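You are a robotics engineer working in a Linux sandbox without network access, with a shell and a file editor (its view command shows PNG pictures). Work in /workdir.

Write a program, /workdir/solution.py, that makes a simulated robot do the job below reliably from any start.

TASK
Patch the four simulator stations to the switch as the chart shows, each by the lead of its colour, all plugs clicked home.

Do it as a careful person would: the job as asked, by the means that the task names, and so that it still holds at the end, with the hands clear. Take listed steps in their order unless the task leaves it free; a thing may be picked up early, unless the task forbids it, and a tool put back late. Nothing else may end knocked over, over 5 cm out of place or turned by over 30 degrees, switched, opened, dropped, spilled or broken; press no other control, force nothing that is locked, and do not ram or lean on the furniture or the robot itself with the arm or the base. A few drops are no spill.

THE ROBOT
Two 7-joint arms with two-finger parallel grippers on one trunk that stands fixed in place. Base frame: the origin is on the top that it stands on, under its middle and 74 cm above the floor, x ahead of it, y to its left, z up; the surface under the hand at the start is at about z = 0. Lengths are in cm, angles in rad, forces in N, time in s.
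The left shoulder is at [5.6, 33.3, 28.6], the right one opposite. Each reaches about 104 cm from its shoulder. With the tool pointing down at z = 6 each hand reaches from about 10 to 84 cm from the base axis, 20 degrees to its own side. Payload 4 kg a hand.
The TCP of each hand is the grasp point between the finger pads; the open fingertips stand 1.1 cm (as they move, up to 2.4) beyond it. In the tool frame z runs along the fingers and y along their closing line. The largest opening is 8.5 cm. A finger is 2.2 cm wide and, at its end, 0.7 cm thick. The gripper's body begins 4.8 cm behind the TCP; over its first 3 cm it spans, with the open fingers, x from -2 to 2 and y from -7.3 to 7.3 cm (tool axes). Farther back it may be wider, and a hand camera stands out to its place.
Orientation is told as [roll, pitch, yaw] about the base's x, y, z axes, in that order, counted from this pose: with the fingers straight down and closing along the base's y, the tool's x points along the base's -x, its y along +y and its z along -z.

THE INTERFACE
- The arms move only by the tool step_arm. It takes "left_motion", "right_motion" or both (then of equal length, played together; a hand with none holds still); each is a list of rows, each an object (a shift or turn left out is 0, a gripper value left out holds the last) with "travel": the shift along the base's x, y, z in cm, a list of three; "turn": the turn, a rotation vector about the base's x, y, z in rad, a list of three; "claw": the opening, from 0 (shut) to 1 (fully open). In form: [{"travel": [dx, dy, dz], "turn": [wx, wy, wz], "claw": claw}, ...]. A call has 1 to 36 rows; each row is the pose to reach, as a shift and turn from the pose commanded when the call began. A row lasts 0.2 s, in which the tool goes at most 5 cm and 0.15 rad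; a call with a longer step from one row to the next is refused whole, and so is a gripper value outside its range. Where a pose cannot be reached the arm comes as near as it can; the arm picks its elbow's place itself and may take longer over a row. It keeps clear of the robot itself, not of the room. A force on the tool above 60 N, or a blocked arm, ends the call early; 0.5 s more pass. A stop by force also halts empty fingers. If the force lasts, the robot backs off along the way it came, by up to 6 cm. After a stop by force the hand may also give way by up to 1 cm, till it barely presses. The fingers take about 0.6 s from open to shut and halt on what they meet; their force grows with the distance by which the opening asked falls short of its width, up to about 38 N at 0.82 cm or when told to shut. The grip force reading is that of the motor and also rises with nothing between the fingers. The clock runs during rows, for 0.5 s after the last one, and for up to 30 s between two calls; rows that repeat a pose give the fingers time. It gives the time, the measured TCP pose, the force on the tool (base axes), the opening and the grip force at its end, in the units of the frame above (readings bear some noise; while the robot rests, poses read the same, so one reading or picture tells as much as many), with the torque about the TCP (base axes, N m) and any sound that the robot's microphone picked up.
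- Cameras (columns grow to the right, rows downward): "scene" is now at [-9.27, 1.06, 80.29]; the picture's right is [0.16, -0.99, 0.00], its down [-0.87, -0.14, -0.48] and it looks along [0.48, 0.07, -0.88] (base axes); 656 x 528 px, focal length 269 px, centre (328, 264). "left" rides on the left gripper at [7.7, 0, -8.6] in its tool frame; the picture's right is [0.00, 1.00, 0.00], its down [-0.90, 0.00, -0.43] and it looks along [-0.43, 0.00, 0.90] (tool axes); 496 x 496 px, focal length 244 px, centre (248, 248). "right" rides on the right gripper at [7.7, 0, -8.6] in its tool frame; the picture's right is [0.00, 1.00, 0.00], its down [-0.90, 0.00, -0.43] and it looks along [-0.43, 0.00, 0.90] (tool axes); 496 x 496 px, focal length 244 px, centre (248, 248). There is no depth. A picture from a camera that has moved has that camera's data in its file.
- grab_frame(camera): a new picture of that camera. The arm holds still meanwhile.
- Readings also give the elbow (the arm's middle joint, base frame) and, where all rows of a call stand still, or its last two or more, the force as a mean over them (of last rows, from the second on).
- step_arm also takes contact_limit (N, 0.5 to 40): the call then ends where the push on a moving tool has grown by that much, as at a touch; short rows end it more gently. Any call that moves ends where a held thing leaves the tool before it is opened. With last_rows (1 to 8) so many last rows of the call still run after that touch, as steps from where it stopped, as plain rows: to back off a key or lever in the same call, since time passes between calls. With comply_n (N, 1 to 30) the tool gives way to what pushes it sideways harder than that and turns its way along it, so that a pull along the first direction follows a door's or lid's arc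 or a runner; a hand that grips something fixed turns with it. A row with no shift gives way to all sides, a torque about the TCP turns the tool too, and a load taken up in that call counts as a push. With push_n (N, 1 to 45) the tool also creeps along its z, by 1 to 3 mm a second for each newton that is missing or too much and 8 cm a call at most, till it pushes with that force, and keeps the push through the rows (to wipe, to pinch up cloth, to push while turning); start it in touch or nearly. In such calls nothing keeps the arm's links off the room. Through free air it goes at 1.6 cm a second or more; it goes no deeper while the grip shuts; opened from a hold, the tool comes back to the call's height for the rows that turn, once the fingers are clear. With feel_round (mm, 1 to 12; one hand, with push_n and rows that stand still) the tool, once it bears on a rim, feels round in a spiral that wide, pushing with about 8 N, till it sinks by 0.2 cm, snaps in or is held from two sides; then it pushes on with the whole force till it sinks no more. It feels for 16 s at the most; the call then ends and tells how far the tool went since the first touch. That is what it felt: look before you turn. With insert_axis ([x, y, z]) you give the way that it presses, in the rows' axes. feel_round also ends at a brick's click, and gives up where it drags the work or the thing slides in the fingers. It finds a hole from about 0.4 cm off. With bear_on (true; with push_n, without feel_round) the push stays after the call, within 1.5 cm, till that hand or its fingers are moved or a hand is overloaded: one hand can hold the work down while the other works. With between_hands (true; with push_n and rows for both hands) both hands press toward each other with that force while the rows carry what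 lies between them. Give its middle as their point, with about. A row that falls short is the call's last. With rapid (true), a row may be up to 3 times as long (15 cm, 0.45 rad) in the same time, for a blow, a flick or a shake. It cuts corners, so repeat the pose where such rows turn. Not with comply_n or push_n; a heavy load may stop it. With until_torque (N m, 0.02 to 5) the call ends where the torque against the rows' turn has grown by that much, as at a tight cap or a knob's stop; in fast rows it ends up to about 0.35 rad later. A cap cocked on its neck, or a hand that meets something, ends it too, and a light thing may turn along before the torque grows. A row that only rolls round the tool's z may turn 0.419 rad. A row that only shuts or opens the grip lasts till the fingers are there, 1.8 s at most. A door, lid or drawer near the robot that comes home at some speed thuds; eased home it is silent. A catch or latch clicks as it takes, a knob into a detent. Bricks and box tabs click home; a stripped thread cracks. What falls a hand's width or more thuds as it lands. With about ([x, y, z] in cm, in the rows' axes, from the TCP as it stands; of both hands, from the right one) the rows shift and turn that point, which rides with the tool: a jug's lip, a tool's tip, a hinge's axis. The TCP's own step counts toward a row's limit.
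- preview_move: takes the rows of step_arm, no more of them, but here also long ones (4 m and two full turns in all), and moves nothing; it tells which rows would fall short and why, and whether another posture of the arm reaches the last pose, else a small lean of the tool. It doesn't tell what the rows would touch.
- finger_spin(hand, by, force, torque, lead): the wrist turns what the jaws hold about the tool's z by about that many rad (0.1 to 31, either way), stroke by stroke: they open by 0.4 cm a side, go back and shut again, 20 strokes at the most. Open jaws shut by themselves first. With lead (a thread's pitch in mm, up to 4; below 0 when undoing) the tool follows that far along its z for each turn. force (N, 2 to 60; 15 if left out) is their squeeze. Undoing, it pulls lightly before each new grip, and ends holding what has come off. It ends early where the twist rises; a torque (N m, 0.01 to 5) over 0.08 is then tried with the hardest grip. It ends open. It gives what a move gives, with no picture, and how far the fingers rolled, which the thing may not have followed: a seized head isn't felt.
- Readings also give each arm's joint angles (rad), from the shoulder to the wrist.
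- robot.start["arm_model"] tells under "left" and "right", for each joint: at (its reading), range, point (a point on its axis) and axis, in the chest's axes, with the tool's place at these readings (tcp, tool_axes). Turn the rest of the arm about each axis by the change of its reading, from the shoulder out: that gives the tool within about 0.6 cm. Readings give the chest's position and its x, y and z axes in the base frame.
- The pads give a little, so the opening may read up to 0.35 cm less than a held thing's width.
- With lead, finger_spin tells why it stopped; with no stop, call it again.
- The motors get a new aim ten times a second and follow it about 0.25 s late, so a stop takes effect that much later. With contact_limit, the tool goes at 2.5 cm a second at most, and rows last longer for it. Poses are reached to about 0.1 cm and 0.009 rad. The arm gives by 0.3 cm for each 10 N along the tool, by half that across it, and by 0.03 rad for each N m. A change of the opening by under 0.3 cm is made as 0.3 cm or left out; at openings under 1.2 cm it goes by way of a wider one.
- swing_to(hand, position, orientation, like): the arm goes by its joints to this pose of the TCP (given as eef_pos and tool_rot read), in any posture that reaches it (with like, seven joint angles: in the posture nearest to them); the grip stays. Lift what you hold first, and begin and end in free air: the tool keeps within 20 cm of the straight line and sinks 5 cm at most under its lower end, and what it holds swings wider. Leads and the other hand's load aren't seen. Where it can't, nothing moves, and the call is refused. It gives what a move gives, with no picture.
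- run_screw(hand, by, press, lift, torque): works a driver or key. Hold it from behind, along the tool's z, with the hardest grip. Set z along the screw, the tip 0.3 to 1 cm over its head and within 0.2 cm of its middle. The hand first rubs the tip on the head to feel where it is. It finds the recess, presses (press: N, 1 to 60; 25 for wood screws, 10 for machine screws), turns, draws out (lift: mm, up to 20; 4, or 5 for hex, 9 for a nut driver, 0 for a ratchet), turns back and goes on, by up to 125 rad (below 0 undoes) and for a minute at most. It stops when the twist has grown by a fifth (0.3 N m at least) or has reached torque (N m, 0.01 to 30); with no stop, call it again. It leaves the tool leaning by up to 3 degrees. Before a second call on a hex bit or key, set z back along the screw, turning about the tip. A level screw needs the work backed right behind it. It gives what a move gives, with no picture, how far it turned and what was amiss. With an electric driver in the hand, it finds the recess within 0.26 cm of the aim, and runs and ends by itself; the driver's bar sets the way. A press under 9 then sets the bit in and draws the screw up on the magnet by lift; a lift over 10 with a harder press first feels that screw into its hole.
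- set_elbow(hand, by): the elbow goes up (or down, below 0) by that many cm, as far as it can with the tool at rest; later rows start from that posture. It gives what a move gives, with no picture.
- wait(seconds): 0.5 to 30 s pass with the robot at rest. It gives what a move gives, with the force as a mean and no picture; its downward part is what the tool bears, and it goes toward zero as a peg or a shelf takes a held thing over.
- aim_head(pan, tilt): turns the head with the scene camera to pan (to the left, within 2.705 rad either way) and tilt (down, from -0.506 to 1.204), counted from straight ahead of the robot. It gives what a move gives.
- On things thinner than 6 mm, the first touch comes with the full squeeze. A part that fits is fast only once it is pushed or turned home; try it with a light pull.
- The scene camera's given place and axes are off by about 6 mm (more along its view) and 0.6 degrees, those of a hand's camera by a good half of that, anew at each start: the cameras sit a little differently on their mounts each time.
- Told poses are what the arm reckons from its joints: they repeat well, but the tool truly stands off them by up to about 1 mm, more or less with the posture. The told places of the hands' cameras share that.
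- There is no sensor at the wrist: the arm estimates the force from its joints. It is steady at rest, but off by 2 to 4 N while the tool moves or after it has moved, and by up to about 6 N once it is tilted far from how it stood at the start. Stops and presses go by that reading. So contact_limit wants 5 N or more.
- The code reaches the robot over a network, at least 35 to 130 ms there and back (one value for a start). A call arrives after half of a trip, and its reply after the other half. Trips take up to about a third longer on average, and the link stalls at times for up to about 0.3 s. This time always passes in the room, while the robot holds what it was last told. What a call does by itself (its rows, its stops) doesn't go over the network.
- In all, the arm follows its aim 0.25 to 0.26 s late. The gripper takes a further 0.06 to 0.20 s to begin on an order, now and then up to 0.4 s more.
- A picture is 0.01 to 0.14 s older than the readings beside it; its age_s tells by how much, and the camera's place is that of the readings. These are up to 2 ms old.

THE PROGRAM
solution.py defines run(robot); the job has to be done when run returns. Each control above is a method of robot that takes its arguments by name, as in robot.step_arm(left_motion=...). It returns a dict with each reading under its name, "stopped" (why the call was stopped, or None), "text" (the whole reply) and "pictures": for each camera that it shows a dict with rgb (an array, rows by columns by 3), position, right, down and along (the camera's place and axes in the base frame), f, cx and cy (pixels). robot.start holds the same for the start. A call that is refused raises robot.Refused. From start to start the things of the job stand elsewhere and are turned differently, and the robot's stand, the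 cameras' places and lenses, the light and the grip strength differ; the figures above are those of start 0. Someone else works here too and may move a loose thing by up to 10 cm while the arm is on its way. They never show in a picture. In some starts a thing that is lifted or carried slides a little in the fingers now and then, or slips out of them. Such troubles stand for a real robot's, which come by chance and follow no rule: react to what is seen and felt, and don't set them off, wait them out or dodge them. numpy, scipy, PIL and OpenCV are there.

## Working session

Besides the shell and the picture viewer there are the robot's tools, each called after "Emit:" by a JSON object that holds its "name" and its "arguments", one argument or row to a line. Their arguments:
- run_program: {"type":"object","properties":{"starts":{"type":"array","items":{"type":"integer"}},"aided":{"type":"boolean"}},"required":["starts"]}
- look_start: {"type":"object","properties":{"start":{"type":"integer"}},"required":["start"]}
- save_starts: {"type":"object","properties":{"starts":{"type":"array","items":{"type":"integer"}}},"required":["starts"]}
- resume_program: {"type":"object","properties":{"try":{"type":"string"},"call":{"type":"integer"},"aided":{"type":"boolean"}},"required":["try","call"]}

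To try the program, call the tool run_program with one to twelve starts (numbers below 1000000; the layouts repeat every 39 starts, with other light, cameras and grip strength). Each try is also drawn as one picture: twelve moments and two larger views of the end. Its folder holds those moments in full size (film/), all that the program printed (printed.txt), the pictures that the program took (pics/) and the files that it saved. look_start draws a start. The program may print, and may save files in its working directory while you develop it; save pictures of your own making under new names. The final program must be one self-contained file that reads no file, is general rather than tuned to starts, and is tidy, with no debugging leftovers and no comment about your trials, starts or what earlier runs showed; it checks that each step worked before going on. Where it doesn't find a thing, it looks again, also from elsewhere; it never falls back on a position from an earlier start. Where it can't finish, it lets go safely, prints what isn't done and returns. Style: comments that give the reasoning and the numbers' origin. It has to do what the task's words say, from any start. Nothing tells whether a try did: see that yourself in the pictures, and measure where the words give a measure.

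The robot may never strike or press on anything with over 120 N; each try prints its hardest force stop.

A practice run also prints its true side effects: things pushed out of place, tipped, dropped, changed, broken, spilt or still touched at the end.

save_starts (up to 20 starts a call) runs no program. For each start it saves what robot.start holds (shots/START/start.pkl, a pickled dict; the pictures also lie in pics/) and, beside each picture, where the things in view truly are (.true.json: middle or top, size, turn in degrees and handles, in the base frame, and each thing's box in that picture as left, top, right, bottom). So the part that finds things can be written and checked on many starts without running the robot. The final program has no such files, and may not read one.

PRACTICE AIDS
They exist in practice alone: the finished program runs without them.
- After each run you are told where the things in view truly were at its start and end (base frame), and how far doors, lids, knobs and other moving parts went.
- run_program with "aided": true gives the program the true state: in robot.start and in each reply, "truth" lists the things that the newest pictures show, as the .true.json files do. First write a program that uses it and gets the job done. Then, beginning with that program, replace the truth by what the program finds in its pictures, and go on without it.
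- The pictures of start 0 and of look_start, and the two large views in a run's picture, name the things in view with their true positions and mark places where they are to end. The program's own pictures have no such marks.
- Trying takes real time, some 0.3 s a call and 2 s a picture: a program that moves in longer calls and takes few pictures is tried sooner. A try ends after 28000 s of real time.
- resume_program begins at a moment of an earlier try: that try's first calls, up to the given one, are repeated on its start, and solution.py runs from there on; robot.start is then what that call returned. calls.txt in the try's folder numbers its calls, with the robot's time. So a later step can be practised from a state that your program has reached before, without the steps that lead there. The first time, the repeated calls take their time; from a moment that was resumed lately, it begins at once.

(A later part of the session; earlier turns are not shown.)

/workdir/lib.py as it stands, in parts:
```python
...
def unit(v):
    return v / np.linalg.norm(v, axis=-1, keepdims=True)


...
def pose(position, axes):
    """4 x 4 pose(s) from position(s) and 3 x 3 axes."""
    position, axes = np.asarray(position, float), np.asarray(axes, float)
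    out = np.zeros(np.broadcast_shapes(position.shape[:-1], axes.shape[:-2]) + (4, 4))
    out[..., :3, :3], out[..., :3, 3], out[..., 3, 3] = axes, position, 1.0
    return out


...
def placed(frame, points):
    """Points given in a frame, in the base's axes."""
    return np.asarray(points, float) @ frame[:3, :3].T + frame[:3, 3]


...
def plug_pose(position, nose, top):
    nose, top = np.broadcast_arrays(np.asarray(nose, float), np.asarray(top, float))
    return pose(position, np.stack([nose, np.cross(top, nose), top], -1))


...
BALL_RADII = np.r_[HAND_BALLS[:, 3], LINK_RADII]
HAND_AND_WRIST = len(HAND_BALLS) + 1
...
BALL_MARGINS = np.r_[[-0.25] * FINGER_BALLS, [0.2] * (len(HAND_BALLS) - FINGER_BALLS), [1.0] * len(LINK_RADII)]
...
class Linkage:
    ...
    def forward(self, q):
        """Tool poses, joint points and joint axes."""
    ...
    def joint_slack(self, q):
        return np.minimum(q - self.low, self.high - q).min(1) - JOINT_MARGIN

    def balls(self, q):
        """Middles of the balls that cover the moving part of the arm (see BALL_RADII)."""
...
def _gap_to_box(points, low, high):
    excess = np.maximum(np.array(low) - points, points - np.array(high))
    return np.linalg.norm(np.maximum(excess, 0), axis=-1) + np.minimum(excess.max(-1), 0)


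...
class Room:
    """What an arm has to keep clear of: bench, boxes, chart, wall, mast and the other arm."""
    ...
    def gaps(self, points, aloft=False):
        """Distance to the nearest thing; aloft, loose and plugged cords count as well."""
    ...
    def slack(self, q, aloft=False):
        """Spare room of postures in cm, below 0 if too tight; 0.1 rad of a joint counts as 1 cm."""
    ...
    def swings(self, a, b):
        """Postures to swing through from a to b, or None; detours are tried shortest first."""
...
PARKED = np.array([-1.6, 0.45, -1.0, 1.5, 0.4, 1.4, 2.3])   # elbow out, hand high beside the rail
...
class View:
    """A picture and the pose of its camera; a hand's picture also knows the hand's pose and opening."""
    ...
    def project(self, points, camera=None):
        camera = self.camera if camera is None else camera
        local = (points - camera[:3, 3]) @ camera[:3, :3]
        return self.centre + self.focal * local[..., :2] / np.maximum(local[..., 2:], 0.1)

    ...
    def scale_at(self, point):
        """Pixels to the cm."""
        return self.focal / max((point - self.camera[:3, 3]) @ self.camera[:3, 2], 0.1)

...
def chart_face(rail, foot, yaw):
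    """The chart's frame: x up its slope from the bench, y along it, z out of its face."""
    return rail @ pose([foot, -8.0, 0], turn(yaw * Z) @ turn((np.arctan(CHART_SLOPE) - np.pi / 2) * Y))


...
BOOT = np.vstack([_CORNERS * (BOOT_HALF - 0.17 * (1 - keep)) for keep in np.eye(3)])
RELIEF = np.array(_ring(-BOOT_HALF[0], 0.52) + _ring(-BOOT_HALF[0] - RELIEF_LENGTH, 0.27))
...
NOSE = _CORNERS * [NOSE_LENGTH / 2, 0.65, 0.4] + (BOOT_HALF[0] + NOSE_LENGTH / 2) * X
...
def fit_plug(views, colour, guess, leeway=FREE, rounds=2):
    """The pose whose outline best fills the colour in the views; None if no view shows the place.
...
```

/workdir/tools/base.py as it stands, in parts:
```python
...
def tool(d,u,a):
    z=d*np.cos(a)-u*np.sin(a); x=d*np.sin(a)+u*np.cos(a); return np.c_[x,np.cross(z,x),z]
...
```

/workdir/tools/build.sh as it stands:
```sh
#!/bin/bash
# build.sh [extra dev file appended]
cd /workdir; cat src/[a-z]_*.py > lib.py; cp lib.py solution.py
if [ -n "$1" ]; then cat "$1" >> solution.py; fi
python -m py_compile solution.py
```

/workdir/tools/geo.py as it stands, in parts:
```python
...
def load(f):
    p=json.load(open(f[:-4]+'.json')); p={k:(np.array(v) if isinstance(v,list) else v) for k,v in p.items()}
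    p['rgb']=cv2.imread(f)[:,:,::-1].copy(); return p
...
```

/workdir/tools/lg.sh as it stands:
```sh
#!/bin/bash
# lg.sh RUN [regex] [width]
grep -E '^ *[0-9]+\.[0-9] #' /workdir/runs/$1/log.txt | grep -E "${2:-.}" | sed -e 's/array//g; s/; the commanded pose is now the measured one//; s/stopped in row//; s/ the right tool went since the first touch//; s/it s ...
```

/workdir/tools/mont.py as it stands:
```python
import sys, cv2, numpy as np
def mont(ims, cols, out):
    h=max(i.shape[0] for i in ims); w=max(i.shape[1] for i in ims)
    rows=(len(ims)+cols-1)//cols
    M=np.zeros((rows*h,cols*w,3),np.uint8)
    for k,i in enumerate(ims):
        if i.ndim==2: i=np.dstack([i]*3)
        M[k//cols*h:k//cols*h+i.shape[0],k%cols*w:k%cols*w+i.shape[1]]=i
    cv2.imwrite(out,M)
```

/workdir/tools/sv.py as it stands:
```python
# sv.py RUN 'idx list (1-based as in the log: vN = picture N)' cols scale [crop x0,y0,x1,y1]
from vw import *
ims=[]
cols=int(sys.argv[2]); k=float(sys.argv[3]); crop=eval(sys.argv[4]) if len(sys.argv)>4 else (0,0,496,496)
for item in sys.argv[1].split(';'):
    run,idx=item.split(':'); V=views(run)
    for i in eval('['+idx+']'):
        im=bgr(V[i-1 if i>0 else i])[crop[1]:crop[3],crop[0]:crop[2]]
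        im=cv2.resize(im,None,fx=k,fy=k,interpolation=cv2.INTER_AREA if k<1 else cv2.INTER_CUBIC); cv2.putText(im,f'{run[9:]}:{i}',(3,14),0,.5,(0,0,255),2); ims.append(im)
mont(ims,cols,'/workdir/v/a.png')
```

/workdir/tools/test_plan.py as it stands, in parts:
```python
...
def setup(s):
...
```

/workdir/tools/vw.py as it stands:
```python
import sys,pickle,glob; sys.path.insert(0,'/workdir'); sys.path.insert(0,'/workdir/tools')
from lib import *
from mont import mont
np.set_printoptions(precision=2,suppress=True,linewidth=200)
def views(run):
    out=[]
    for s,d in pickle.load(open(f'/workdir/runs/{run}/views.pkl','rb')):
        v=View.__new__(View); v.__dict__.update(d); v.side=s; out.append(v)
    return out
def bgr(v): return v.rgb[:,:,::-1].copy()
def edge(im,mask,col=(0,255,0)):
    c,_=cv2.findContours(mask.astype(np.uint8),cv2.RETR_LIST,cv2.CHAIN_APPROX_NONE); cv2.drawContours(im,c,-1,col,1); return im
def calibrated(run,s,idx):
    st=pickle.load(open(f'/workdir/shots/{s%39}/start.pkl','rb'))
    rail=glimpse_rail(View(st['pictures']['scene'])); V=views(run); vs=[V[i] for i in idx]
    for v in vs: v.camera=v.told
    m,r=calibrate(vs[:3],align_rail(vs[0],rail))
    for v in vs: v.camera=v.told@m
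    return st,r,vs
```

```bash
cd /workdir; tools/lg.sh 016_start3 'way_to|step_arm|SETB|look_again|grip w' 200 | awk '($1>50 && $1<210) || ($1>380 && $1<625)' | grep -v "SETBACK in grip" | sed 's/step_arm {.contact_limit.: \([0-9]*\)}/CL\1/' | cut -c1-150; python tools/sv.py '016_start3:11,15,56,64,72,84;016_start1:45,59' 4 0.64
```

```text
 61.8 #33 v11 look_again [29.67 12.86 0.64] nose[-0.22 -0.98 0. ] roll-0 mis 0.13
 65.5 #35 v12 look_again [29.64 12.83 0.64] nose[-0.22 -0.97 0. ] roll0 mis 0.12
 67.7 #36 v12 CL10 3 (right hand): TOUCH[] ['F[-0.3 -1.3 1.4] at[29.73 13.69 4.01] w2.46']
 78.0 #42 v14 way_to_port right plug[30. 13.] port 2 lean 62 roll 0.13 cost 8.5 [-1. -0.] way[-1.32 0. ]
 83.7 #45 v15 look_again [29.66 12.84 0.71] nose[-0.22 -0.98 -0. ] roll90 mis 0.12
 87.3 #47 v16 look_again [29.66 12.81 0.72] nose[-0.22 -0.98 -0. ] roll89 mis 0.12
 90.4 #49 v16 grip w 1.48 tip[-0.08 -0. 0.22] lean62.0 (1.1s)
 90.4 #49 v16 SETBACK in onward_route : the fingers closed to 1.48 cm, not squarely on the red boot mis 0.12
 100.8 #55 v18 way_to_spot right plug[26. 14.] port None lean 80 roll 0.00 cost 0.8 [21.67 10.28 0.65] nose[-0.38 -0.92 0. ] roll0 way[-0.17 0. ] (1.0
 105.9 #58 v19 look_again [25.59 13.79 0.66] nose[-0.22 -0.97 -0. ] roll0 mis 0.16
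 109.6 #60 v20 look_again [25.58 13.79 0.67] nose[-0.22 -0.97 -0. ] roll0 mis 0.16
 113.0 #62 v20 grip w 1.40 tip[-0.01 -0. -0.12] lean80.1 (1.4s)
 132.7 #70 v22 way_to_port right plug[30. 11.] port 2 lean 70 roll 0.13 cost 7.2 [-1. -0.] way[-1.58 0. ] (1.8s)
 139.3 #73 v23 look_again [30.06 10.79 0.65] nose[ 0.02 -1. -0. ] roll0 mis 0.10
 142.9 #75 v24 look_again [30.05 10.77 0.65] nose[ 0.02 -1. -0. ] roll-0 mis 0.10
 146.1 #77 v24 grip w 1.48 tip[ 0. -0. 0.15] lean69.7 (1.0s)
 146.1 #77 v24 SETBACK in onward_route : the fingers closed to 1.48 cm, not squarely on the red boot mis 0.10
 156.9 #83 v26 way_to_port right plug[30. 11.] port 2 lean 62 roll 0.13 cost 7.6 [-1. -0.] way[-1.56 0. ] (1.7s)
 163.3 #86 v27 look_again [29.97 10.78 0.71] nose[ 0.01 -1. -0. ] roll90 mis 0.10
 166.9 #88 v28 look_again [29.96 10.75 0.71] nose[ 0.01 -1. -0. ] roll89 mis 0.10
 170.0 #90 v28 grip w 1.48 tip[ 0.03 -0. 0.24] lean62.1 (1.1s)
 170.0 #90 v28 SETBACK in onward_route : the fingers closed to 1.48 cm, not squarely on the red boot mis 0.10
 180.8 #96 v30 way_to_spot right plug[22. 10.] port None lean 80 roll 0.00 cost 0.8 [25.18 6.78 0.65] nose[-0. -1. 0.] roll0 way[0.31 0. ] (1.8s)
 186.1 #99 v31 look_again [21.63 10.2 0.67] nose[-0.3 -0.95 -0. ] roll0 mis 0.13
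 189.8 #101 v32 look_again [21.64 10.2 0.67] nose[-0.3 -0.95 -0. ] roll0 mis 0.13
 192.9 #103 v32 grip w 1.40 tip[-0.01 -0. -0.13] lean80.3 (1.3s)
 395.8 #192 v55 way_to_port left plug[30. -3.] port 6 lean 46 roll -0.26 cost 7.8 [-1. 0.] way[1.39 0. ] (1.9s)
 403.0 #195 v56 look_again [30.36 -3.01 0.66] nose[-0.08 1. -0. ] roll0 mis 0.14
 406.5 #197 v57 look_again [30.37 -3.01 0.66] nose[-0.09 1. -0. ] roll-0 mis 0.14
 408.6 #198 v57 CL10 3 (left hand): TOUCH[] ['F[0. 1.9 3.3] at[29.94 -4.59 3.9 ] w2.38']
 419.0 #204 v59 way_to_port left plug[30. -3.] port 6 lean 54 roll -0.26 cost 9.4 [-1. 0.] way[1.41 0. ] (2.2s)
 427.1 #208 v60 look_again [30.24 -3.04 0.98] nose[-0.02 0.99 -0.14] roll8 mis 0.13
 430.6 #210 v61 look_again [30.36 -3.04 0.67] nose[-0.09 1. -0. ] roll-0 mis 0.14
 433.0 #211 v61 CL10 4 (left hand): TOUCH[] ['F[1.6 1.9 2.7] at[29.84 -4.43 3.98] w2.38']
 443.5 #217 v63 way_to_spot left plug[30. -3.] port None lean 80 roll -0.13 cost 2.7 [25.19 -0.22 0.65] nose[-0.38 0.92 0. ] roll0 way[0.31 0. ] (1.4s
 449.8 #220 v64 look_again [30.34 -3.01 0.67] nose[-0.09 1. -0. ] roll0 mis 0.12
 453.4 #222 v65 look_again [30.35 -3.03 0.67] nose[-0.09 1. -0. ] roll-0 mis 0.12
 455.7 #223 v65 CL10 3 (left hand): TOUCH[] ['F[0.7 2.1 1. ] at[30.11 -3.46 3.78] w2.38']
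 466.8 #229 v67 way_to_spot left plug[30. -3.] port None lean 62 roll -0.13 cost 3.5 [25.19 -0.22 0.65] nose[-0.38 0.92 0. ] roll0 way[0.29 0. ] (1.4s
 473.0 #232 v68 look_again [30.33 -3.02 0.67] nose[-0.09 1. -0. ] roll0 mis 0.10
 476.7 #234 v69 look_again [30.34 -3.02 0.67] nose[-0.09 1. -0. ] roll0 mis 0.10
 478.9 #235 v69 CL10 3 (left hand): TOUCH[] ['F[0.7 2.1 2.3] at[30.11 -4.22 3.88] w2.38']
 491.4 #242 v71 way_to_port left plug[30. -3.] port 6 lean -48 roll -0.26 cost 9.1 [-1. 0.] way[1.39 0. ] (2.0s)
 501.2 #245 v72 look_again [30.21 -3.09 0.73] nose[-0.09 1. 0. ] roll0 mis 0.22
 504.8 #247 v73 look_again [30.23 -3.1 0.7 ] nose[-0.09 1. 0.01] roll0 mis 0.25
 507.0 #248 v73 CL10 3 (left hand): TOUCH[] ['F[1.7 2. 3.5] at[29.8 -4.75 3.91] w2.38']
 518.6 #255 v75 way_to_port left plug[30. -3.] port 6 lean -54 roll -0.26 cost 9.9 [-1. 0.] way[1.4 0. ] (2.4s)
 536.1 #261 v76 look_again [30.22 -3.05 0.69] nose[-0.09 1. 0. ] roll0 mis 0.23
 539.7 #263 v77 look_again [30.22 -3.07 0.66] nose[-0.09 1. 0.01] roll-0 mis 0.26
 542.0 #264 v77 CL10 3 (left hand): TOUCH[] ['F[2.1 2.5 2.2] at[29.75 -4.52 3.97] w2.38']
 569.5 #276 v79 way_to_spot left plug[28. -6.] port None lean 100 roll 0.00 cost 1.1 [25.19 -0.22 0.65] nose[0. 1. 0.] roll0 way[0.07 0. ] (1.7s)
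 577.1 #279 v80 look_again [28.18 -5.58 0.64] nose[0.07 1. 0. ] roll0 mis 0.18
 580.7 #281 v81 look_again [28.2 -5.61 0.64] nose[ 0.06 1. -0. ] roll0 mis 0.23
 583.8 #283 v81 grip w 1.40 tip[-0.02 -0. -0.11] lean99.9 (1.1s)
 605.4 #292 v83 way_to_port left plug[30. -3.] port 6 lean 46 roll -0.26 cost 8.0 [-1. 0.] way[1.52 0. ] (3.0s)
 613.6 #295 v84 look_again [30.4 -2.84 0.66] nose[ 0.05 1. -0. ] roll0 mis 0.17
 617.5 #297 v85 look_again [30.39 -2.85 0.66] nose[ 0.04 1. -0. ] roll0 mis 0.19
 620.9 #299 v85 grip w 1.52 tip[ 0.04 -0. 0.68] lean46.2 (1.5s)
 620.9 #299 v85 SETBACK in onward_route : the fingers closed to 1.52 cm, not squarely on the yellow boot mis 0.19
```

View /workdir/v/a.png

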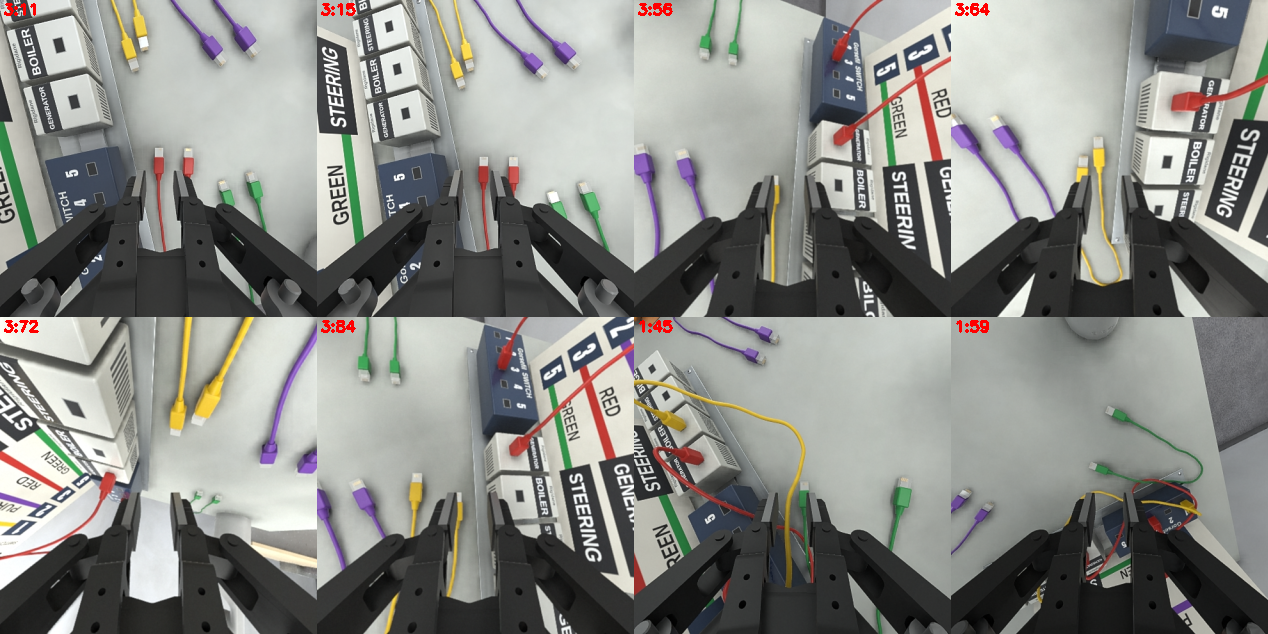

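```bash
cd /workdir; tools/lg.sh 016_start13 'way_to|SETB|look_|grip w' 230 | awk '($1>100 && $1<125) || ($1>570 && $1<1100)' | grep -v "way_to_port none" | sed 's/ (...s)//' | cut -c1-200; python tools/sv.py '016_start0:64;016_start13:17,92,96,104,116,122;016_start18:25' 4 0.64
```

```text
 107.4 #52 v16 look_for red right ['[27.13 13.18 0.95] nose[-0.15 -0.97 -0.19] roll109'] T[(([26.9, 12.7, 0.8]), 164, 90, 1.7)]
 107.4 #52 v16 way_to_port right plug[27. 13.] port 5 lean -62 roll 0.40 cost 10.9 [ 0. -1.] way[0.3 0. ]
 118.4 #57 v17 look_again [27.08 13.1 0.72] nose[-0.26 -0.96 -0. ] roll1 mis 0.27
 122.0 #59 v18 SETBACK in look_again : the red plug is not where it was mis 0.36
 571.9 #256 v69 look_for purple right ['[7.91 3.62 0.66] nose[-0.97 -0.23 -0. ] roll0'] T[(([7.2, 3.7, 0.7]), 107, 79, 1.8)]
 571.9 #256 v69 way_to_port left plug[8. 4.] port 8 lean 38 roll 0.00 cost 5.1 [-1. 0.] way[-0.24 0. ]
 595.2 #266 v71 look_for purple left ['[7.92 3.83 0.65] nose[-0.96 -0.28 -0. ] roll0'] T[(([7.2, 3.7, 0.7]), 107, 79, 1.8)]
 595.2 #266 v71 way_to_port left plug[8. 4.] port 8 lean 46 roll 0.00 cost 3.4 [-1. 0.] way[-0.29 0. ]
 599.3 #269 v72 look_again [7.9 3.85 0.66] nose[-0.96 -0.28 -0. ] roll0 mis 0.13
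 603.5 #271 v73 look_again [7.87 3.84 0.66] nose[-0.96 -0.28 -0. ] roll0 mis 0.13
 607.2 #273 v73 grip w 1.40 tip[-0.03 -0. 0.48] lean46.1
 649.4 #289 v77 SETBACK in push_home : the purple plug did not click home mis 0.08
 687.8 #303 v81 look_for purple left ['[9.13 4.12 1.34] nose[-0.96 0.28 -0.08] roll0'] T[(([8.5, 4.2, 1. ]), 74, 68, 2.3)]
 687.8 #303 v81 way_to_port left plug[9. 4.] port 8 lean 38 roll 0.00 cost 2.0 [-1. 0.] way[0.28 0. ]
 693.8 #306 v82 look_again [9.1 4.09 0.68] nose[-0.96 0.29 -0. ] roll0 mis 0.16
 697.8 #308 v83 look_again [9.11 4.08 0.67] nose[-0.96 0.29 -0. ] roll-1 mis 0.15
 701.3 #310 v83 grip w 1.40 tip[ 0.14 -0. 0.56] lean38.1
 779.0 #326 v87 SETBACK in push_home : the purple plug did not click home mis 0.25
 809.0 #335 v89 look_for purple left ['[12.13 6.38 0.68] nose[-0.18 -0.98 -0. ] roll0'] T[(([11.8, 5.9, 0.8]), -6, 78, 1.8)]
 809.0 #335 v89 way_to_spot right plug[12. 6.] port None lean 80 roll 0.00 cost 2.2 [13.22 1.07 0.65] nose[-0.38 -0.92 0. ] roll0 way[-0.22 0. ] (11.6s)
 835.2 #342 v91 look_for purple right ['[11.82 6.31 1.32] nose[-0.11 -0.98 -0.18] roll10'] T[(([11.8, 5.9, 0.8]), -6, 78, 1.8)]
 835.2 #342 v91 way_to_spot none (14.0s)
 835.2 #342 v91 way_to_port right plug[12. 6.] port 8 lean -54 roll -0.13 cost 15.8 [-0. 1.] way[-3.08 0. ]
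 860.6 #347 v92 look_again [11.88 6.45 0.93] nose[-0.11 -0.97 -0.22] roll2 mis 0.24
 864.1 #349 v93 SETBACK in look_again : the purple plug is not where it was mis 0.42
 873.0 #355 v95 look_for purple right ['[11.86 6.55 1.21] nose[-0.12 -0.97 -0.21] roll89'] T[(([11.8, 5.9, 0.8]), -6, 78, 1.8)]
 873.0 #355 v95 way_to_spot none (14.2s)
 873.0 #355 v95 way_to_port right plug[12. 7.] port 8 lean -54 roll -0.01 cost 8.8 [-0. 1.] way[-3.02 0. ]
 892.5 #358 v96 look_again [11.89 6.57 1.02] nose[-0.12 -0.96 -0.24] roll91 mis 0.20
 896.0 #360 v97 SETBACK in look_again : the purple plug is not where it was mis 0.45
 906.6 #366 v99 look_for purple right ['[11.91 6.47 1.01] nose[-0.1 -0.96 -0.26] roll7'] T[(([11.8, 5.9, 0.8]), -6, 78, 1.8)]
 906.6 #366 v99 way_to_port right plug[12. 6.] port 8 lean 30 roll -0.25 cost 12.8 [1. 0.] way[1.5 0. ]
 922.6 #372 v100 look_again [11.91 6.47 1.01] nose[-0.09 -0.96 -0.26] roll7 mis 0.14
 926.0 #374 v101 look_again [11.95 6.5 0.84] nose[-0.11 -0.96 -0.25] roll-0 mis 0.18
 929.0 #376 v101 grip w 1.49 tip[ 0.21 -0. 0.76] lean30.2
 929.0 #376 v101 SETBACK in onward_route : the fingers closed to 1.49 cm, not squarely on the purple boot mis 0.18
 939.0 #382 v103 look_for purple right ['[12.14 6.27 0.66] nose[-0.12 -0.99 -0. ] roll0'] T[(([12. , 5.7, 0.8]), -5, 78, 1.8)]
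 939.0 #382 v103 way_to_port right plug[12. 6.] port 8 lean -48 roll -0.13 cost 17.6 [-0. 1.] way[-3.07 0. ]
 955.6 #389 v104 look_again [12.15 6.39 0.36] nose[-0.04 -0.89 -0.46] roll17 mis 0.34
 959.0 #391 v105 SETBACK in look_again : the purple plug is not where it was mis 0.37
 969.6 #397 v107 look_for purple right ['[12.03 6.23 1.07] nose[-0.07 -0.97 -0.24] roll6'] T[(([12. , 5.7, 0.8]), -5, 78, 1.8)]
 969.6 #397 v107 way_to_spot none (16.5s)
 969.6 #397 v107 way_to_port right plug[12. 6.] port 8 lean -54 roll 0.10 cost 15.8 [-0. 1.] way[-3.02 0. ]
 993.9 #401 v108 look_again [12.03 6.27 0.96] nose[-0.09 -0.97 -0.21] roll2 mis 0.19
 997.5 #403 v109 look_again [12.05 6.14 0.65] nose[-0.12 -0.99 -0.01] roll-0 mis 0.32
 999.6 #404 v109 SETBACK in grip : the right arm fell short of its way ['right hand out of reach, approached as far as the arm can: row 4 (row 4: the arm would meet the other arm; short by 0.9 cm and 
1006.3 #409 v111 look_for purple right ['[12.04 6.23 1.05] nose[-0.07 -0.97 -0.25] roll7'] T[(([12. , 5.7, 0.8]), -5, 78, 1.8)]
1006.3 #409 v111 way_to_port right plug[12. 6.] port 8 lean -54 roll 0.12 cost 10.9 [-0. 1.] way[-3.02 0. ]
1013.7 #413 v112 look_again [12.04 6.25 0.97] nose[-0.08 -0.97 -0.21] roll2 mis 0.17
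1017.4 #415 v113 look_again [12.07 6.09 0.66] nose[-0.11 -0.99 -0.01] roll0 mis 0.27
1019.4 #416 v113 SETBACK in grip : the right arm fell short of its way ['right hand out of reach, approached as far as the arm can: row 4 (row 4: the arm would meet the other arm; short by 0.9 cm and 
1026.2 #421 v115 look_for purple right ['[12.09 6.13 0.72] nose[-0.13 -0.99 -0. ] roll90'] T[(([12. , 5.7, 0.8]), -5, 78, 1.8)]
1026.2 #421 v115 way_to_port right plug[12. 6.] port 8 lean -54 roll -0.13 cost 11.6 [-0. 1.] way[-3.05 0. ]
1031.8 #424 v116 look_again [12.04 6.21 0.67] nose[-0.11 -0.99 -0.01] roll0 mis 0.28
1035.7 #426 v117 look_again [12.03 6.29 0.76] nose[-0.08 -0.94 -0.34] roll1 mis 0.53
1039.8 #428 v117 grip w 1.40 tip[-0.02 0. 0.3 ] lean54.0
1039.8 #428 v117 SETBACK in onward_route : as it is held, the purple plug can't reach a port mis 0.53
1050.0 #434 v119 look_for purple right ['[12.06 6.21 1.1 ] nose[-0.02 -0.97 -0.24] roll8'] T[(([12.1, 5.7, 0.8]), -2, 78, 1.8)]
1050.0 #434 v119 way_to_spot none (14.6s)
1050.0 #434 v119 way_to_port right plug[12. 6.] port 8 lean 30 roll -0.40 cost 14.4 [1. 0.] way[1.32 0. ]
1078.2 #440 v120 look_again [12.06 6.21 1.09] nose[-0.02 -0.97 -0.24] roll8 mis 0.15
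1081.4 #442 v121 look_again [12.12 6.21 0.79] nose[-0.04 -0.97 -0.23] roll7 mis 0.21
1085.0 #444 v121 SETBACK in grip : the fingers missed the purple boot mis 0.21
1095.0 #451 v123 look_for purple right ['[11.7 5.92 0.66] nose[-0.08 -1. -0. ] roll0'] T[(([11.6, 5.3, 0.7]), -3, 79, 1.7)]
1095.0 #451 v123 way_to_spot none (13.5s)
1095.0 #451 v123 SETBACK in advance : neither arm can take the purple plug mis 0.11
```

View /workdir/v/a.png

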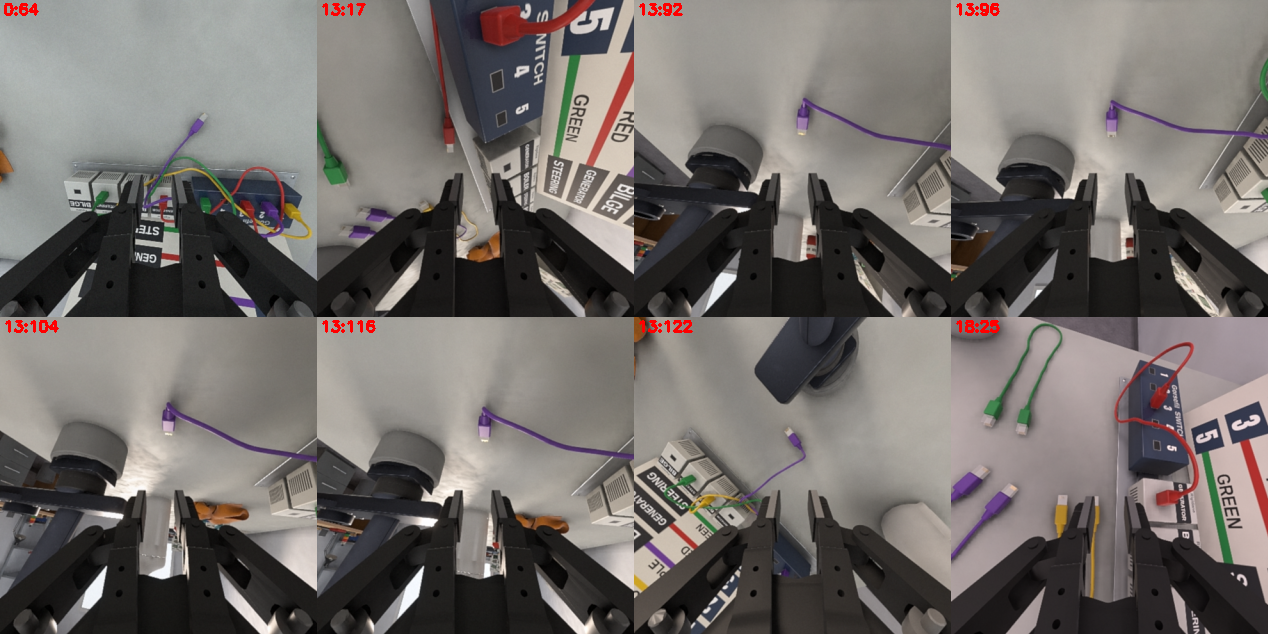

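```bash
cd /workdir; tools/build.sh; cat > tools/t17.py <<'EOF'
from vw import *
import os
# collect grip cases: 4 views + truth
cases=[]
for run in sorted(glob.glob('/workdir/runs/016_*')):
    run=os.path.basename(run); V=views(run)
    for i in range(3,len(V)):
        if V[i].note and V[i].note[0]=='near' and V[i-1].note and V[i-1].note[0]=='near':
            c,P=V[i].note[1:]
            T=[t for v in V[i-3:i+1][::-1] for t in v.truth if t['name'].startswith(c) and np.linalg.norm(t['centre']-P[:3,3])<1.6]
            if T: cases.append((run,i,c,P,T[0],[dict(v.__dict__) for v in V[i-3:i+1]]))
pickle.dump(cases,open('/tmp/cases.pkl','wb')); print(len(cases))
EOF
cd tools; python t17.py; cat > t18.py <<'EOF'
from vw import *
cases=pickle.load(open('/tmp/cases.pkl','rb'))
def mk(d): v=View.__new__(View); v.__dict__.update(d); return v
E=[]
for run,i,c,P,T,ds in cases:
    vs=[mk(d) for d in ds]; tp=T['tilt']-90
    f=fit_plug(vs,c,P); f2=fit_plug(vs[:2],c,P)
    p=lambda f: np.degrees(np.arcsin(f.pose[2,0]))
    lean=np.degrees(np.arctan2(-(vs[3].tool[:3,2])[2], vs[3].tool[:3,2]@P[:3,0])); neg=vs[3].tool[:3,0]@P[:3,0]<0
    zt=T['centre'][2]-.65*np.sin(np.radians(tp))
    E.append((p(f)-tp,p(f2)-tp,np.degrees(np.arcsin(P[2,0]))-tp,f.pose[2,3]-zt,neg))
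    if abs(tp)>3 or abs(p(f)-tp)>4: print(run[9:],i,c[0],'lean %.0f%s'%(lean,'n' if neg else ''),'true',tp,'free4 %.0f free2 %.0f used %.0f'%(p(f),p(f2),np.degrees(np.arcsin(P[2,0]))),'z %.2f/%.2f'%(f.pose[2,3],zt),'roll %.0f'%np.degrees(np.arctan2(f.pose[2,1],f.pose[2,2])),T['foot_top_z'],'mis %.2f'%f.misfit)
E=np.array(E); print('mean',E.mean(0),'rms',np.sqrt((E**2).mean(0)))
EOF
python t18.py
```

```text
103
0 25 y lean 54n true -2 free4 3 free2 -3 used 0 z 0.67/0.72 roll 1 [0.0, 1.4] mis 0.09
0 31 y lean 51 true 0 free4 6 free2 1 used 0 z 0.91/0.70 roll 80 [0.0, 1.5] mis 0.12
0 75 p lean 80 true 0 free4 -5 free2 -2 used -0 z 0.68/0.70 roll 89 [0.0, 1.4] mis 0.10
0 83 p lean 38 true 0 free4 -4 free2 -10 used -0 z 0.82/0.70 roll 89 [0.0, 1.4] mis 0.11
1 11 r lean 62n true 0 free4 5 free2 -6 used 0 z 0.58/0.70 roll 2 [0.0, 1.3] mis 0.16
1 45 g lean 46 true -11 free4 -6 free2 -8 used -0 z 1.03/0.82 roll 4 [-0.2, 1.7] mis 0.14
1 49 g lean 57 true -11 free4 -10 free2 -10 used -10 z 0.86/0.82 roll 2 [-0.2, 1.7] mis 0.09
1 53 g lean 79 true -11 free4 -12 free2 -11 used -12 z 0.79/0.82 roll 1 [-0.2, 1.7] mis 0.10
1 57 g lean 52 true -11 free4 -9 free2 -10 used -0 z 0.83/0.82 roll -0 [-0.3, 1.8] mis 0.10
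1 67 g lean 38 true 4 free4 6 free2 5 used 0 z 0.89/0.75 roll 90 [0.0, 1.5] mis 0.10
1 73 g lean 70 true 7 free4 6 free2 7 used 0 z 0.66/0.82 roll 3 [0.0, 1.8] mis 0.30
13 27 r lean 46 true 0 free4 -5 free2 -10 used -0 z 0.75/0.70 roll 91 [0.0, 1.4] mis 0.09
13 72 p lean 46 true -11 free4 -3 free2 -6 used -0 z 0.77/0.82 roll 2 [-0.3, 1.8] mis 0.11
13 82 p lean 38 true -22 free4 -6 free2 -4 used -0 z 0.97/1.24 roll -1 [-0.3, 2.3] mis 0.14
13 100 p lean 39 true -12 free4 -15 free2 -15 used -14 z 0.83/0.94 roll -1 [-0.3, 1.8] mis 0.13
13 108 p lean 66n true -12 free4 -15 free2 -14 used -0 z 0.79/0.94 roll 1 [-0.3, 1.8] mis 0.31
13 112 p lean 66n true -12 free4 -14 free2 -14 used -1 z 0.84/0.94 roll 6 [-0.3, 1.8] mis 0.28
13 116 p lean 44n true -12 free4 -20 free2 -14 used -20 z 0.76/0.94 roll 1 [-0.3, 1.8] mis 0.33
13 120 p lean 37 true -12 free4 -13 free2 -14 used -13 z 0.79/0.94 roll 7 [-0.3, 1.8] mis 0.14
18 11 r lean 62n true 0 free4 4 free2 -4 used 0 z 0.64/0.70 roll 2 [0.0, 1.3] mis 0.12
18 58 g lean 54 true -12 free4 -14 free2 -9 used -0 z 0.78/0.94 roll -1 [-0.3, 1.8] mis 0.09
18 77 g lean 38 true -6 free4 -7 free2 -4 used -0 z 0.86/0.77 roll 85 [-0.1, 1.6] mis 0.11
18 85 g lean 79 true -12 free4 -13 free2 -13 used -13 z 0.95/0.94 roll -3 [-0.3, 1.8] mis 0.09
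18 97 g lean 46 true -12 free4 -9 free2 -9 used -0 z 0.85/0.94 roll 1 [-0.3, 1.8] mis 0.11
18 105 p lean 54n true 0 free4 7 free2 -3 used 0 z 0.55/0.70 roll -3 [0.0, 1.3] mis 0.12
18 111 p lean 54n true 0 free4 5 free2 -4 used 0 z 0.64/0.70 roll -4 [0.0, 1.3] mis 0.16
18 125 g lean 42 true -12 free4 -10 free2 -11 used -10 z 0.94/0.94 roll 84 [-0.3, 1.8] mis 0.09
2 17 r lean 54n true 0 free4 6 free2 3 used 1 z 0.72/0.70 roll 92 [0.0, 1.4] mis 0.14
2 27 y lean 48n true 0 free4 10 free2 11 used 1 z 0.61/0.70 roll -3 [0.0, 1.3] mis 0.11
2 51 p lean 54n true 0 free4 6 free2 -3 used 1 z 0.57/0.70 roll -3 [0.0, 1.3] mis 0.12
3 19 r lean 80 true 0 free4 -6 free2 -2 used -0 z 0.66/0.70 roll 3 [0.0, 1.3] mis 0.08
3 31 r lean 80 true 0 free4 -5 free2 -6 used -0 z 0.72/0.70 roll 0 [0.0, 1.3] mis 0.08
3 42 r lean 54 true -4 free4 -4 free2 -10 used -0 z 0.89/0.75 roll 90 [-0.1, 1.5] mis 0.11
3 64 y lean 80 true 0 free4 -4 free2 -9 used -0 z 0.67/0.70 roll -0 [0.0, 1.3] mis 0.11
3 76 y lean 53n true 0 free4 5 free2 1 used 0 z 0.65/0.70 roll -0 [0.0, 1.3] mis 0.25
3 96 g lean 62n true 0 free4 8 free2 1 used 0 z 0.51/0.70 roll 1 [0.0, 1.3] mis 0.11
3 102 g lean 80 true 0 free4 -8 free2 0 used -0 z 0.54/0.70 roll 98 [0.0, 1.3] mis 0.13
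3 114 g lean 80 true 0 free4 -6 free2 -4 used -0 z 0.65/0.70 roll 3 [0.0, 1.3] mis 0.10
3 124 g lean 50 true -12 free4 -8 free2 -9 used -8 z 0.93/0.94 roll 83 [-0.3, 1.8] mis 0.09
3 138 p lean 54n true 0 free4 6 free2 -0 used 0 z 0.60/0.70 roll -2 [0.0, 1.3] mis 0.13
mean [ 0.49 -1.86  0.94 -0.01  0.17] rms [3.79 4.55 3.95 0.11 0.41]
```

```bash
cd /workdir/tools; cat > t19.py <<'EOF'
from vw import *
import lib
cases=pickle.load(open('/tmp/cases.pkl','rb'))
def mk(d): v=View.__new__(View); v.__dict__.update(d); return v
want=[('016_start2',27),('016_start3',19),('016_start13',72),('016_start13',82),('016_start0',83),('016_start18',105)]
tiles=[]
for run,i,c,P,T,ds in cases:
    if (run,i) in want:
        vs=[mk(d) for d in ds]; tp=np.radians(T['tilt']-90)
        n=unit(P[:3,0]*[1,1,0])*np.cos(tp)+np.sin(tp)*Z; top=unit(Z-n[2]*n)
        G=plug_pose([*P[:2,3],.65-(.25*np.sin(tp)/.2 if tp<0 else 0)],n,top)
        f=fit_plug(vs,c,G,np.array([2,2,.2,.02,.001,1.]))
        for v in vs[2:]:
            m=v.project(f.pose[:3,3]); s=v.scale_at(f.pose[:3,3]); h=int(3.3*s); k=300/(2*h)
            M=np.float32([[k,0,150-k*m[0]],[0,k,150-k*m[1]]])
            im=cv2.warpAffine(bgr(v),M,(300,300),flags=cv2.INTER_CUBIC)
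            for part,col in ((BOOT,(255,255,0)),(RELIEF,(255,255,0)),(NOSE,(0,0,0))):
                p=v.project(placed(f.pose,part))@M[:,:2].T+M[:,2]
                cv2.polylines(im,[cv2.convexHull(np.int32(p*8))],True,col,1,cv2.LINE_AA,3)
            cv2.putText(im,'%s:%d'%(run[9:],i),(2,14),0,.5,(0,0,255),1); tiles.append(im)
cv2.imwrite('/workdir/v/a.png',np.vstack([np.hstack(tiles[j:j+4]) for j in range(0,12,4)]))
EOF
python t19.py
```

```text
(no output)
```

View /workdir/v/a.png

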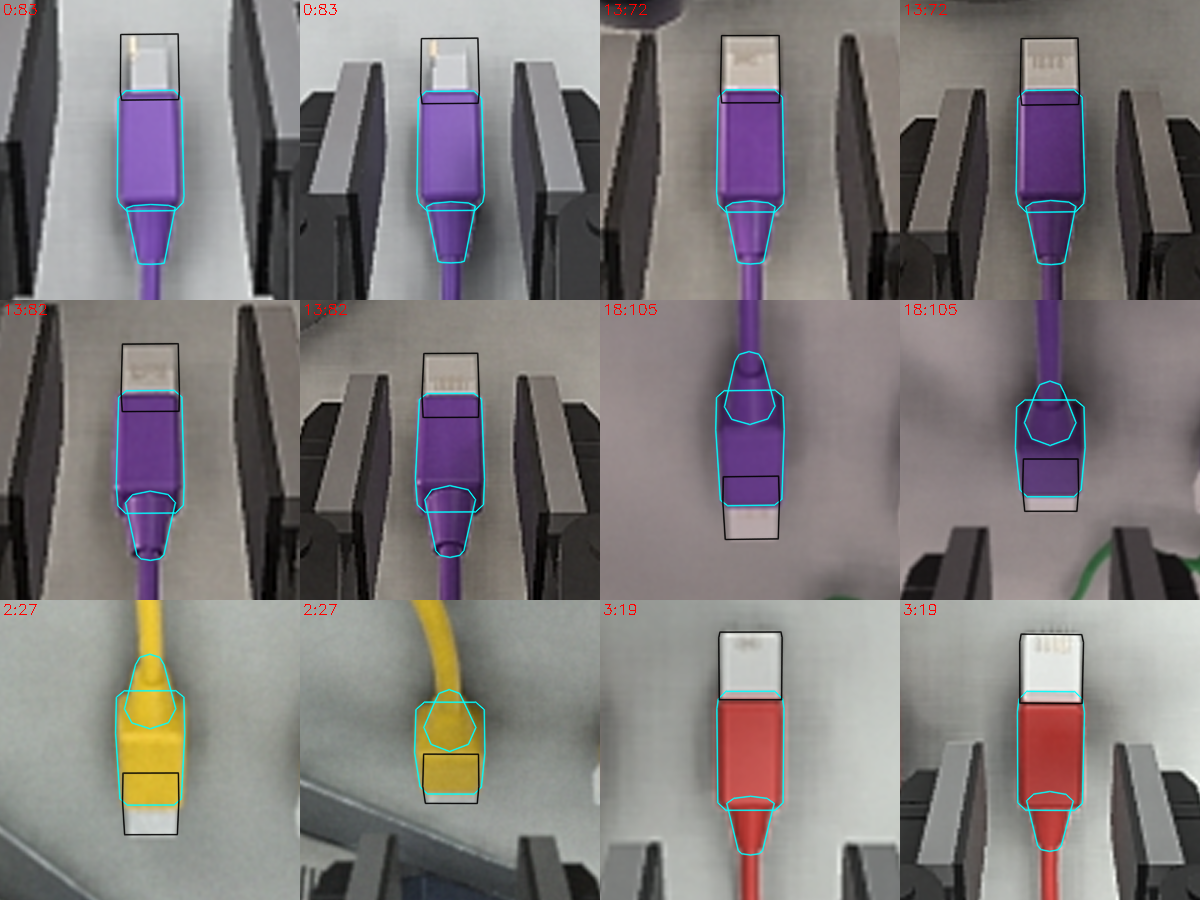

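```bash
cd /workdir/tools; cat > t20.py <<'EOF'
from vw import *
from test_plan import setup
order=['red','yellow','green','purple']
def room_for(P,others,op=2.4):
    # least gap between finger footprint and neighbours
    pts=placed(P,[(x,s*y,0) for x in np.arange(-1.5,1.0,.25) for y in (op/2,op/2+.4,op/2+.8) for s in (1,-1)])
    g=[lib._gap_to_box((pts-O[:3,3])@O[:3,:3],(-1.2,-.7,-9),(2.5,.7,9)).min() for O in others]
    return min(g,default=9)
import lib
for s in range(39):
    st,rail,L,plugs=setup(s); out=[]
    for i,c in enumerate(order):
        own=sorted([P for k,P in plugs if k==c],key=lambda P:-P[0,3])
        g=[room_for(P,[O for k,O in plugs if order.index(k)>=i and O is not P]) for P in own]
        if min(g,default=9)<.15: out.append('%s %s d%s'%(c,np.round(g,2),np.round([rail[0,3]-P[0,3] for P in own],1)))
    print(s,len(plugs),out) if out or len(plugs)!=8 else None
EOF
python t20.py
```

```text
2 8 ['red [ 1.66 -0.44] d[ 8.1 10.6]']
3 8 ['yellow [-0.57  0.27] d[6.4 8.5]']
31 7 []
```

```bash
cd /workdir/tools; cat > t21.py <<'EOF'
from vw import *
from test_plan import setup
st,rail,L,plugs=setup(1); rail=pose([41.73,21.06,0],np.eye(3))
J=pickle.load(open('/workdir/runs/016_start1/joints.pkl','rb'))
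last={}
for n,name,j in J:
    for k in j:
        if j[k] is not None: last[k]=np.array(j[k])
    if n in (273,274,275): print(n,name,last['right'],L['right'].forward(last['right'][None])[0][0][:3,2:].T)
q=last['right']; print(q,last['left'])
R=Room(rail,chart_face(rail,9,0),[0,2,4,5,6,7],L['right'],L['left'],last['left'])
print(R.slack(q[None]),R.slack(q[None],True),L['right'].joint_slack(q[None]), L['right'].balls(q[None])[0,:HAND_AND_WRIST,0].min())
print(R.gaps(L['right'].balls(q[None]))[0]-BALL_RADII-BALL_MARGINS)
print(R.swings(q,PARKED))
EOF
python t21.py; cd ..; tools/lg.sh 016_start1 . 200 | awk '$1>570 && $1<601' | cut -c1-170; python - <<'EOF'
import re,glob
for d in sorted(glob.glob('/workdir/runs/016_*')):
    roll=None
    for l in open(d+'/log.txt'):
        m=re.search(r'way_to_\w+ \w+ plug.* lean (-?\d+) roll (-?[\d.]+)',l)
        if m: lean,roll=m[1],float(m[2])
        m=re.search(r'grip w ([\d.]+)',l)
        if m and (abs(roll)>.03 or float(m[1])>1.42): print(d[-2:].strip('t'),lean,roll,m[1],end=' | ')
EOF
```

```text
273 step_arm [1.62 1.26 0.19 1.41 1.39 1.26 0.49] [[ 0.98 -0.02 -0.18]
 [39.4  20.93  8.03]]
274 step_arm [1.62 1.26 0.19 1.4  1.39 1.26 0.49] [[ 0.98 -0.02 -0.18]
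 [39.4  21.01  8.06]]
275 step_arm [1.68 1.25 0.16 1.41 1.34 1.32 0.5 ] [[ 0.98 -0.02 -0.18]
 [35.03 21.04  8.73]]
[1.68 1.25 0.16 1.41 1.34 1.32 0.5 ] [-1.59  0.44 -0.97  1.5   0.39  1.39  2.49]
[-0.34] [-5.66] [0.62] 4.586406934738797
[ 2.81  2.85  3.54  3.55  4.01  4.04  6.55  6.64  8.49  8.49  8.7   8.56  7.13  7.18  3.05  2.98  6.85  6.66  7.66  4.65  2.19  0.34 12.14  0.24  4.41  6.61  4.12 -0.05 -0.34  3.59 10.41]
None
 571.1 #266 v74 grip w 1.44 tip[-0.09 -0. 0.09] lean69.9 (1.4s)
 571.1 #267 v74 onward_route port 4 seat[-1. -0.] run 4.0 way[-0.97 0. ]
 575.2 #269 v75 check_hold tip[-0.08 -0.12 0.1 ] lean70.0 mis 0.09 at [26.26 10.57 9.11] T[(([26.1, 10.6, 9.3]), -34, 97, 10.3)]
 581.5 #271 v76 check_hold tip[-0.06 -0.11 0.1 ] lean70.1 mis 0.07 at [37.64 20.94 8.39] T[(([37.4, 21.1, 8.4]), -86, 7, 10.3)]
 596.9 #273 v76 step_arm FEEL 5 (right hand): sank ['the right tool went since the first touch: [-0.08, -0.04, -1.58]', 'heard: snap'] ['F[-0.4 1.3 0.5] at[39.31 20.98 8.
 596.9 #273 v76 SEAT est [ 0.07 -0.11 0.1 ]
 596.9 #273 v76 push_home DONE green 4
 600.3 #275 v76 SETBACK in look_for : no free way for the right arm mis 0.07
0 -54 -0.13 1.40 | 0 54 -0.0 1.45 | 0 80 -0.24 1.40 | 1 24 0.0 1.44 | 1 80 0.07 1.44 | 1 70 0.1 1.44 | 13 80 0.41 1.35 | 13 62 -0.13 1.49 | 13 30 -0.25 1.49 | 13 -54 -0.13 1.40 | 18 46 -0.26 1.48 | 18 38 -0.26 1.48 | 18 80 -0.13 1.48 | 18 46 -0.12 1.40 | 18 70 -0.13 1.44 | 18 -54 -0.0 1.44 | 2 -48 -0.0 1.43 | 3 62 0.13 1.48 | 3 70 0.13 1.48 | 3 62 0.13 1.48 | 3 46 0.13 1.44 | 3 46 -0.26 1.52 | 3 54 -0.13 1.44 | 3 70 -0.13 1.48 | 3 70 -0.13 1.48 | 3 80 -0.0 1.48 | 3 38 -0.0 1.44 | 3 54 0.0 1.44 | 3 54 0.0 1.44 | 
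```

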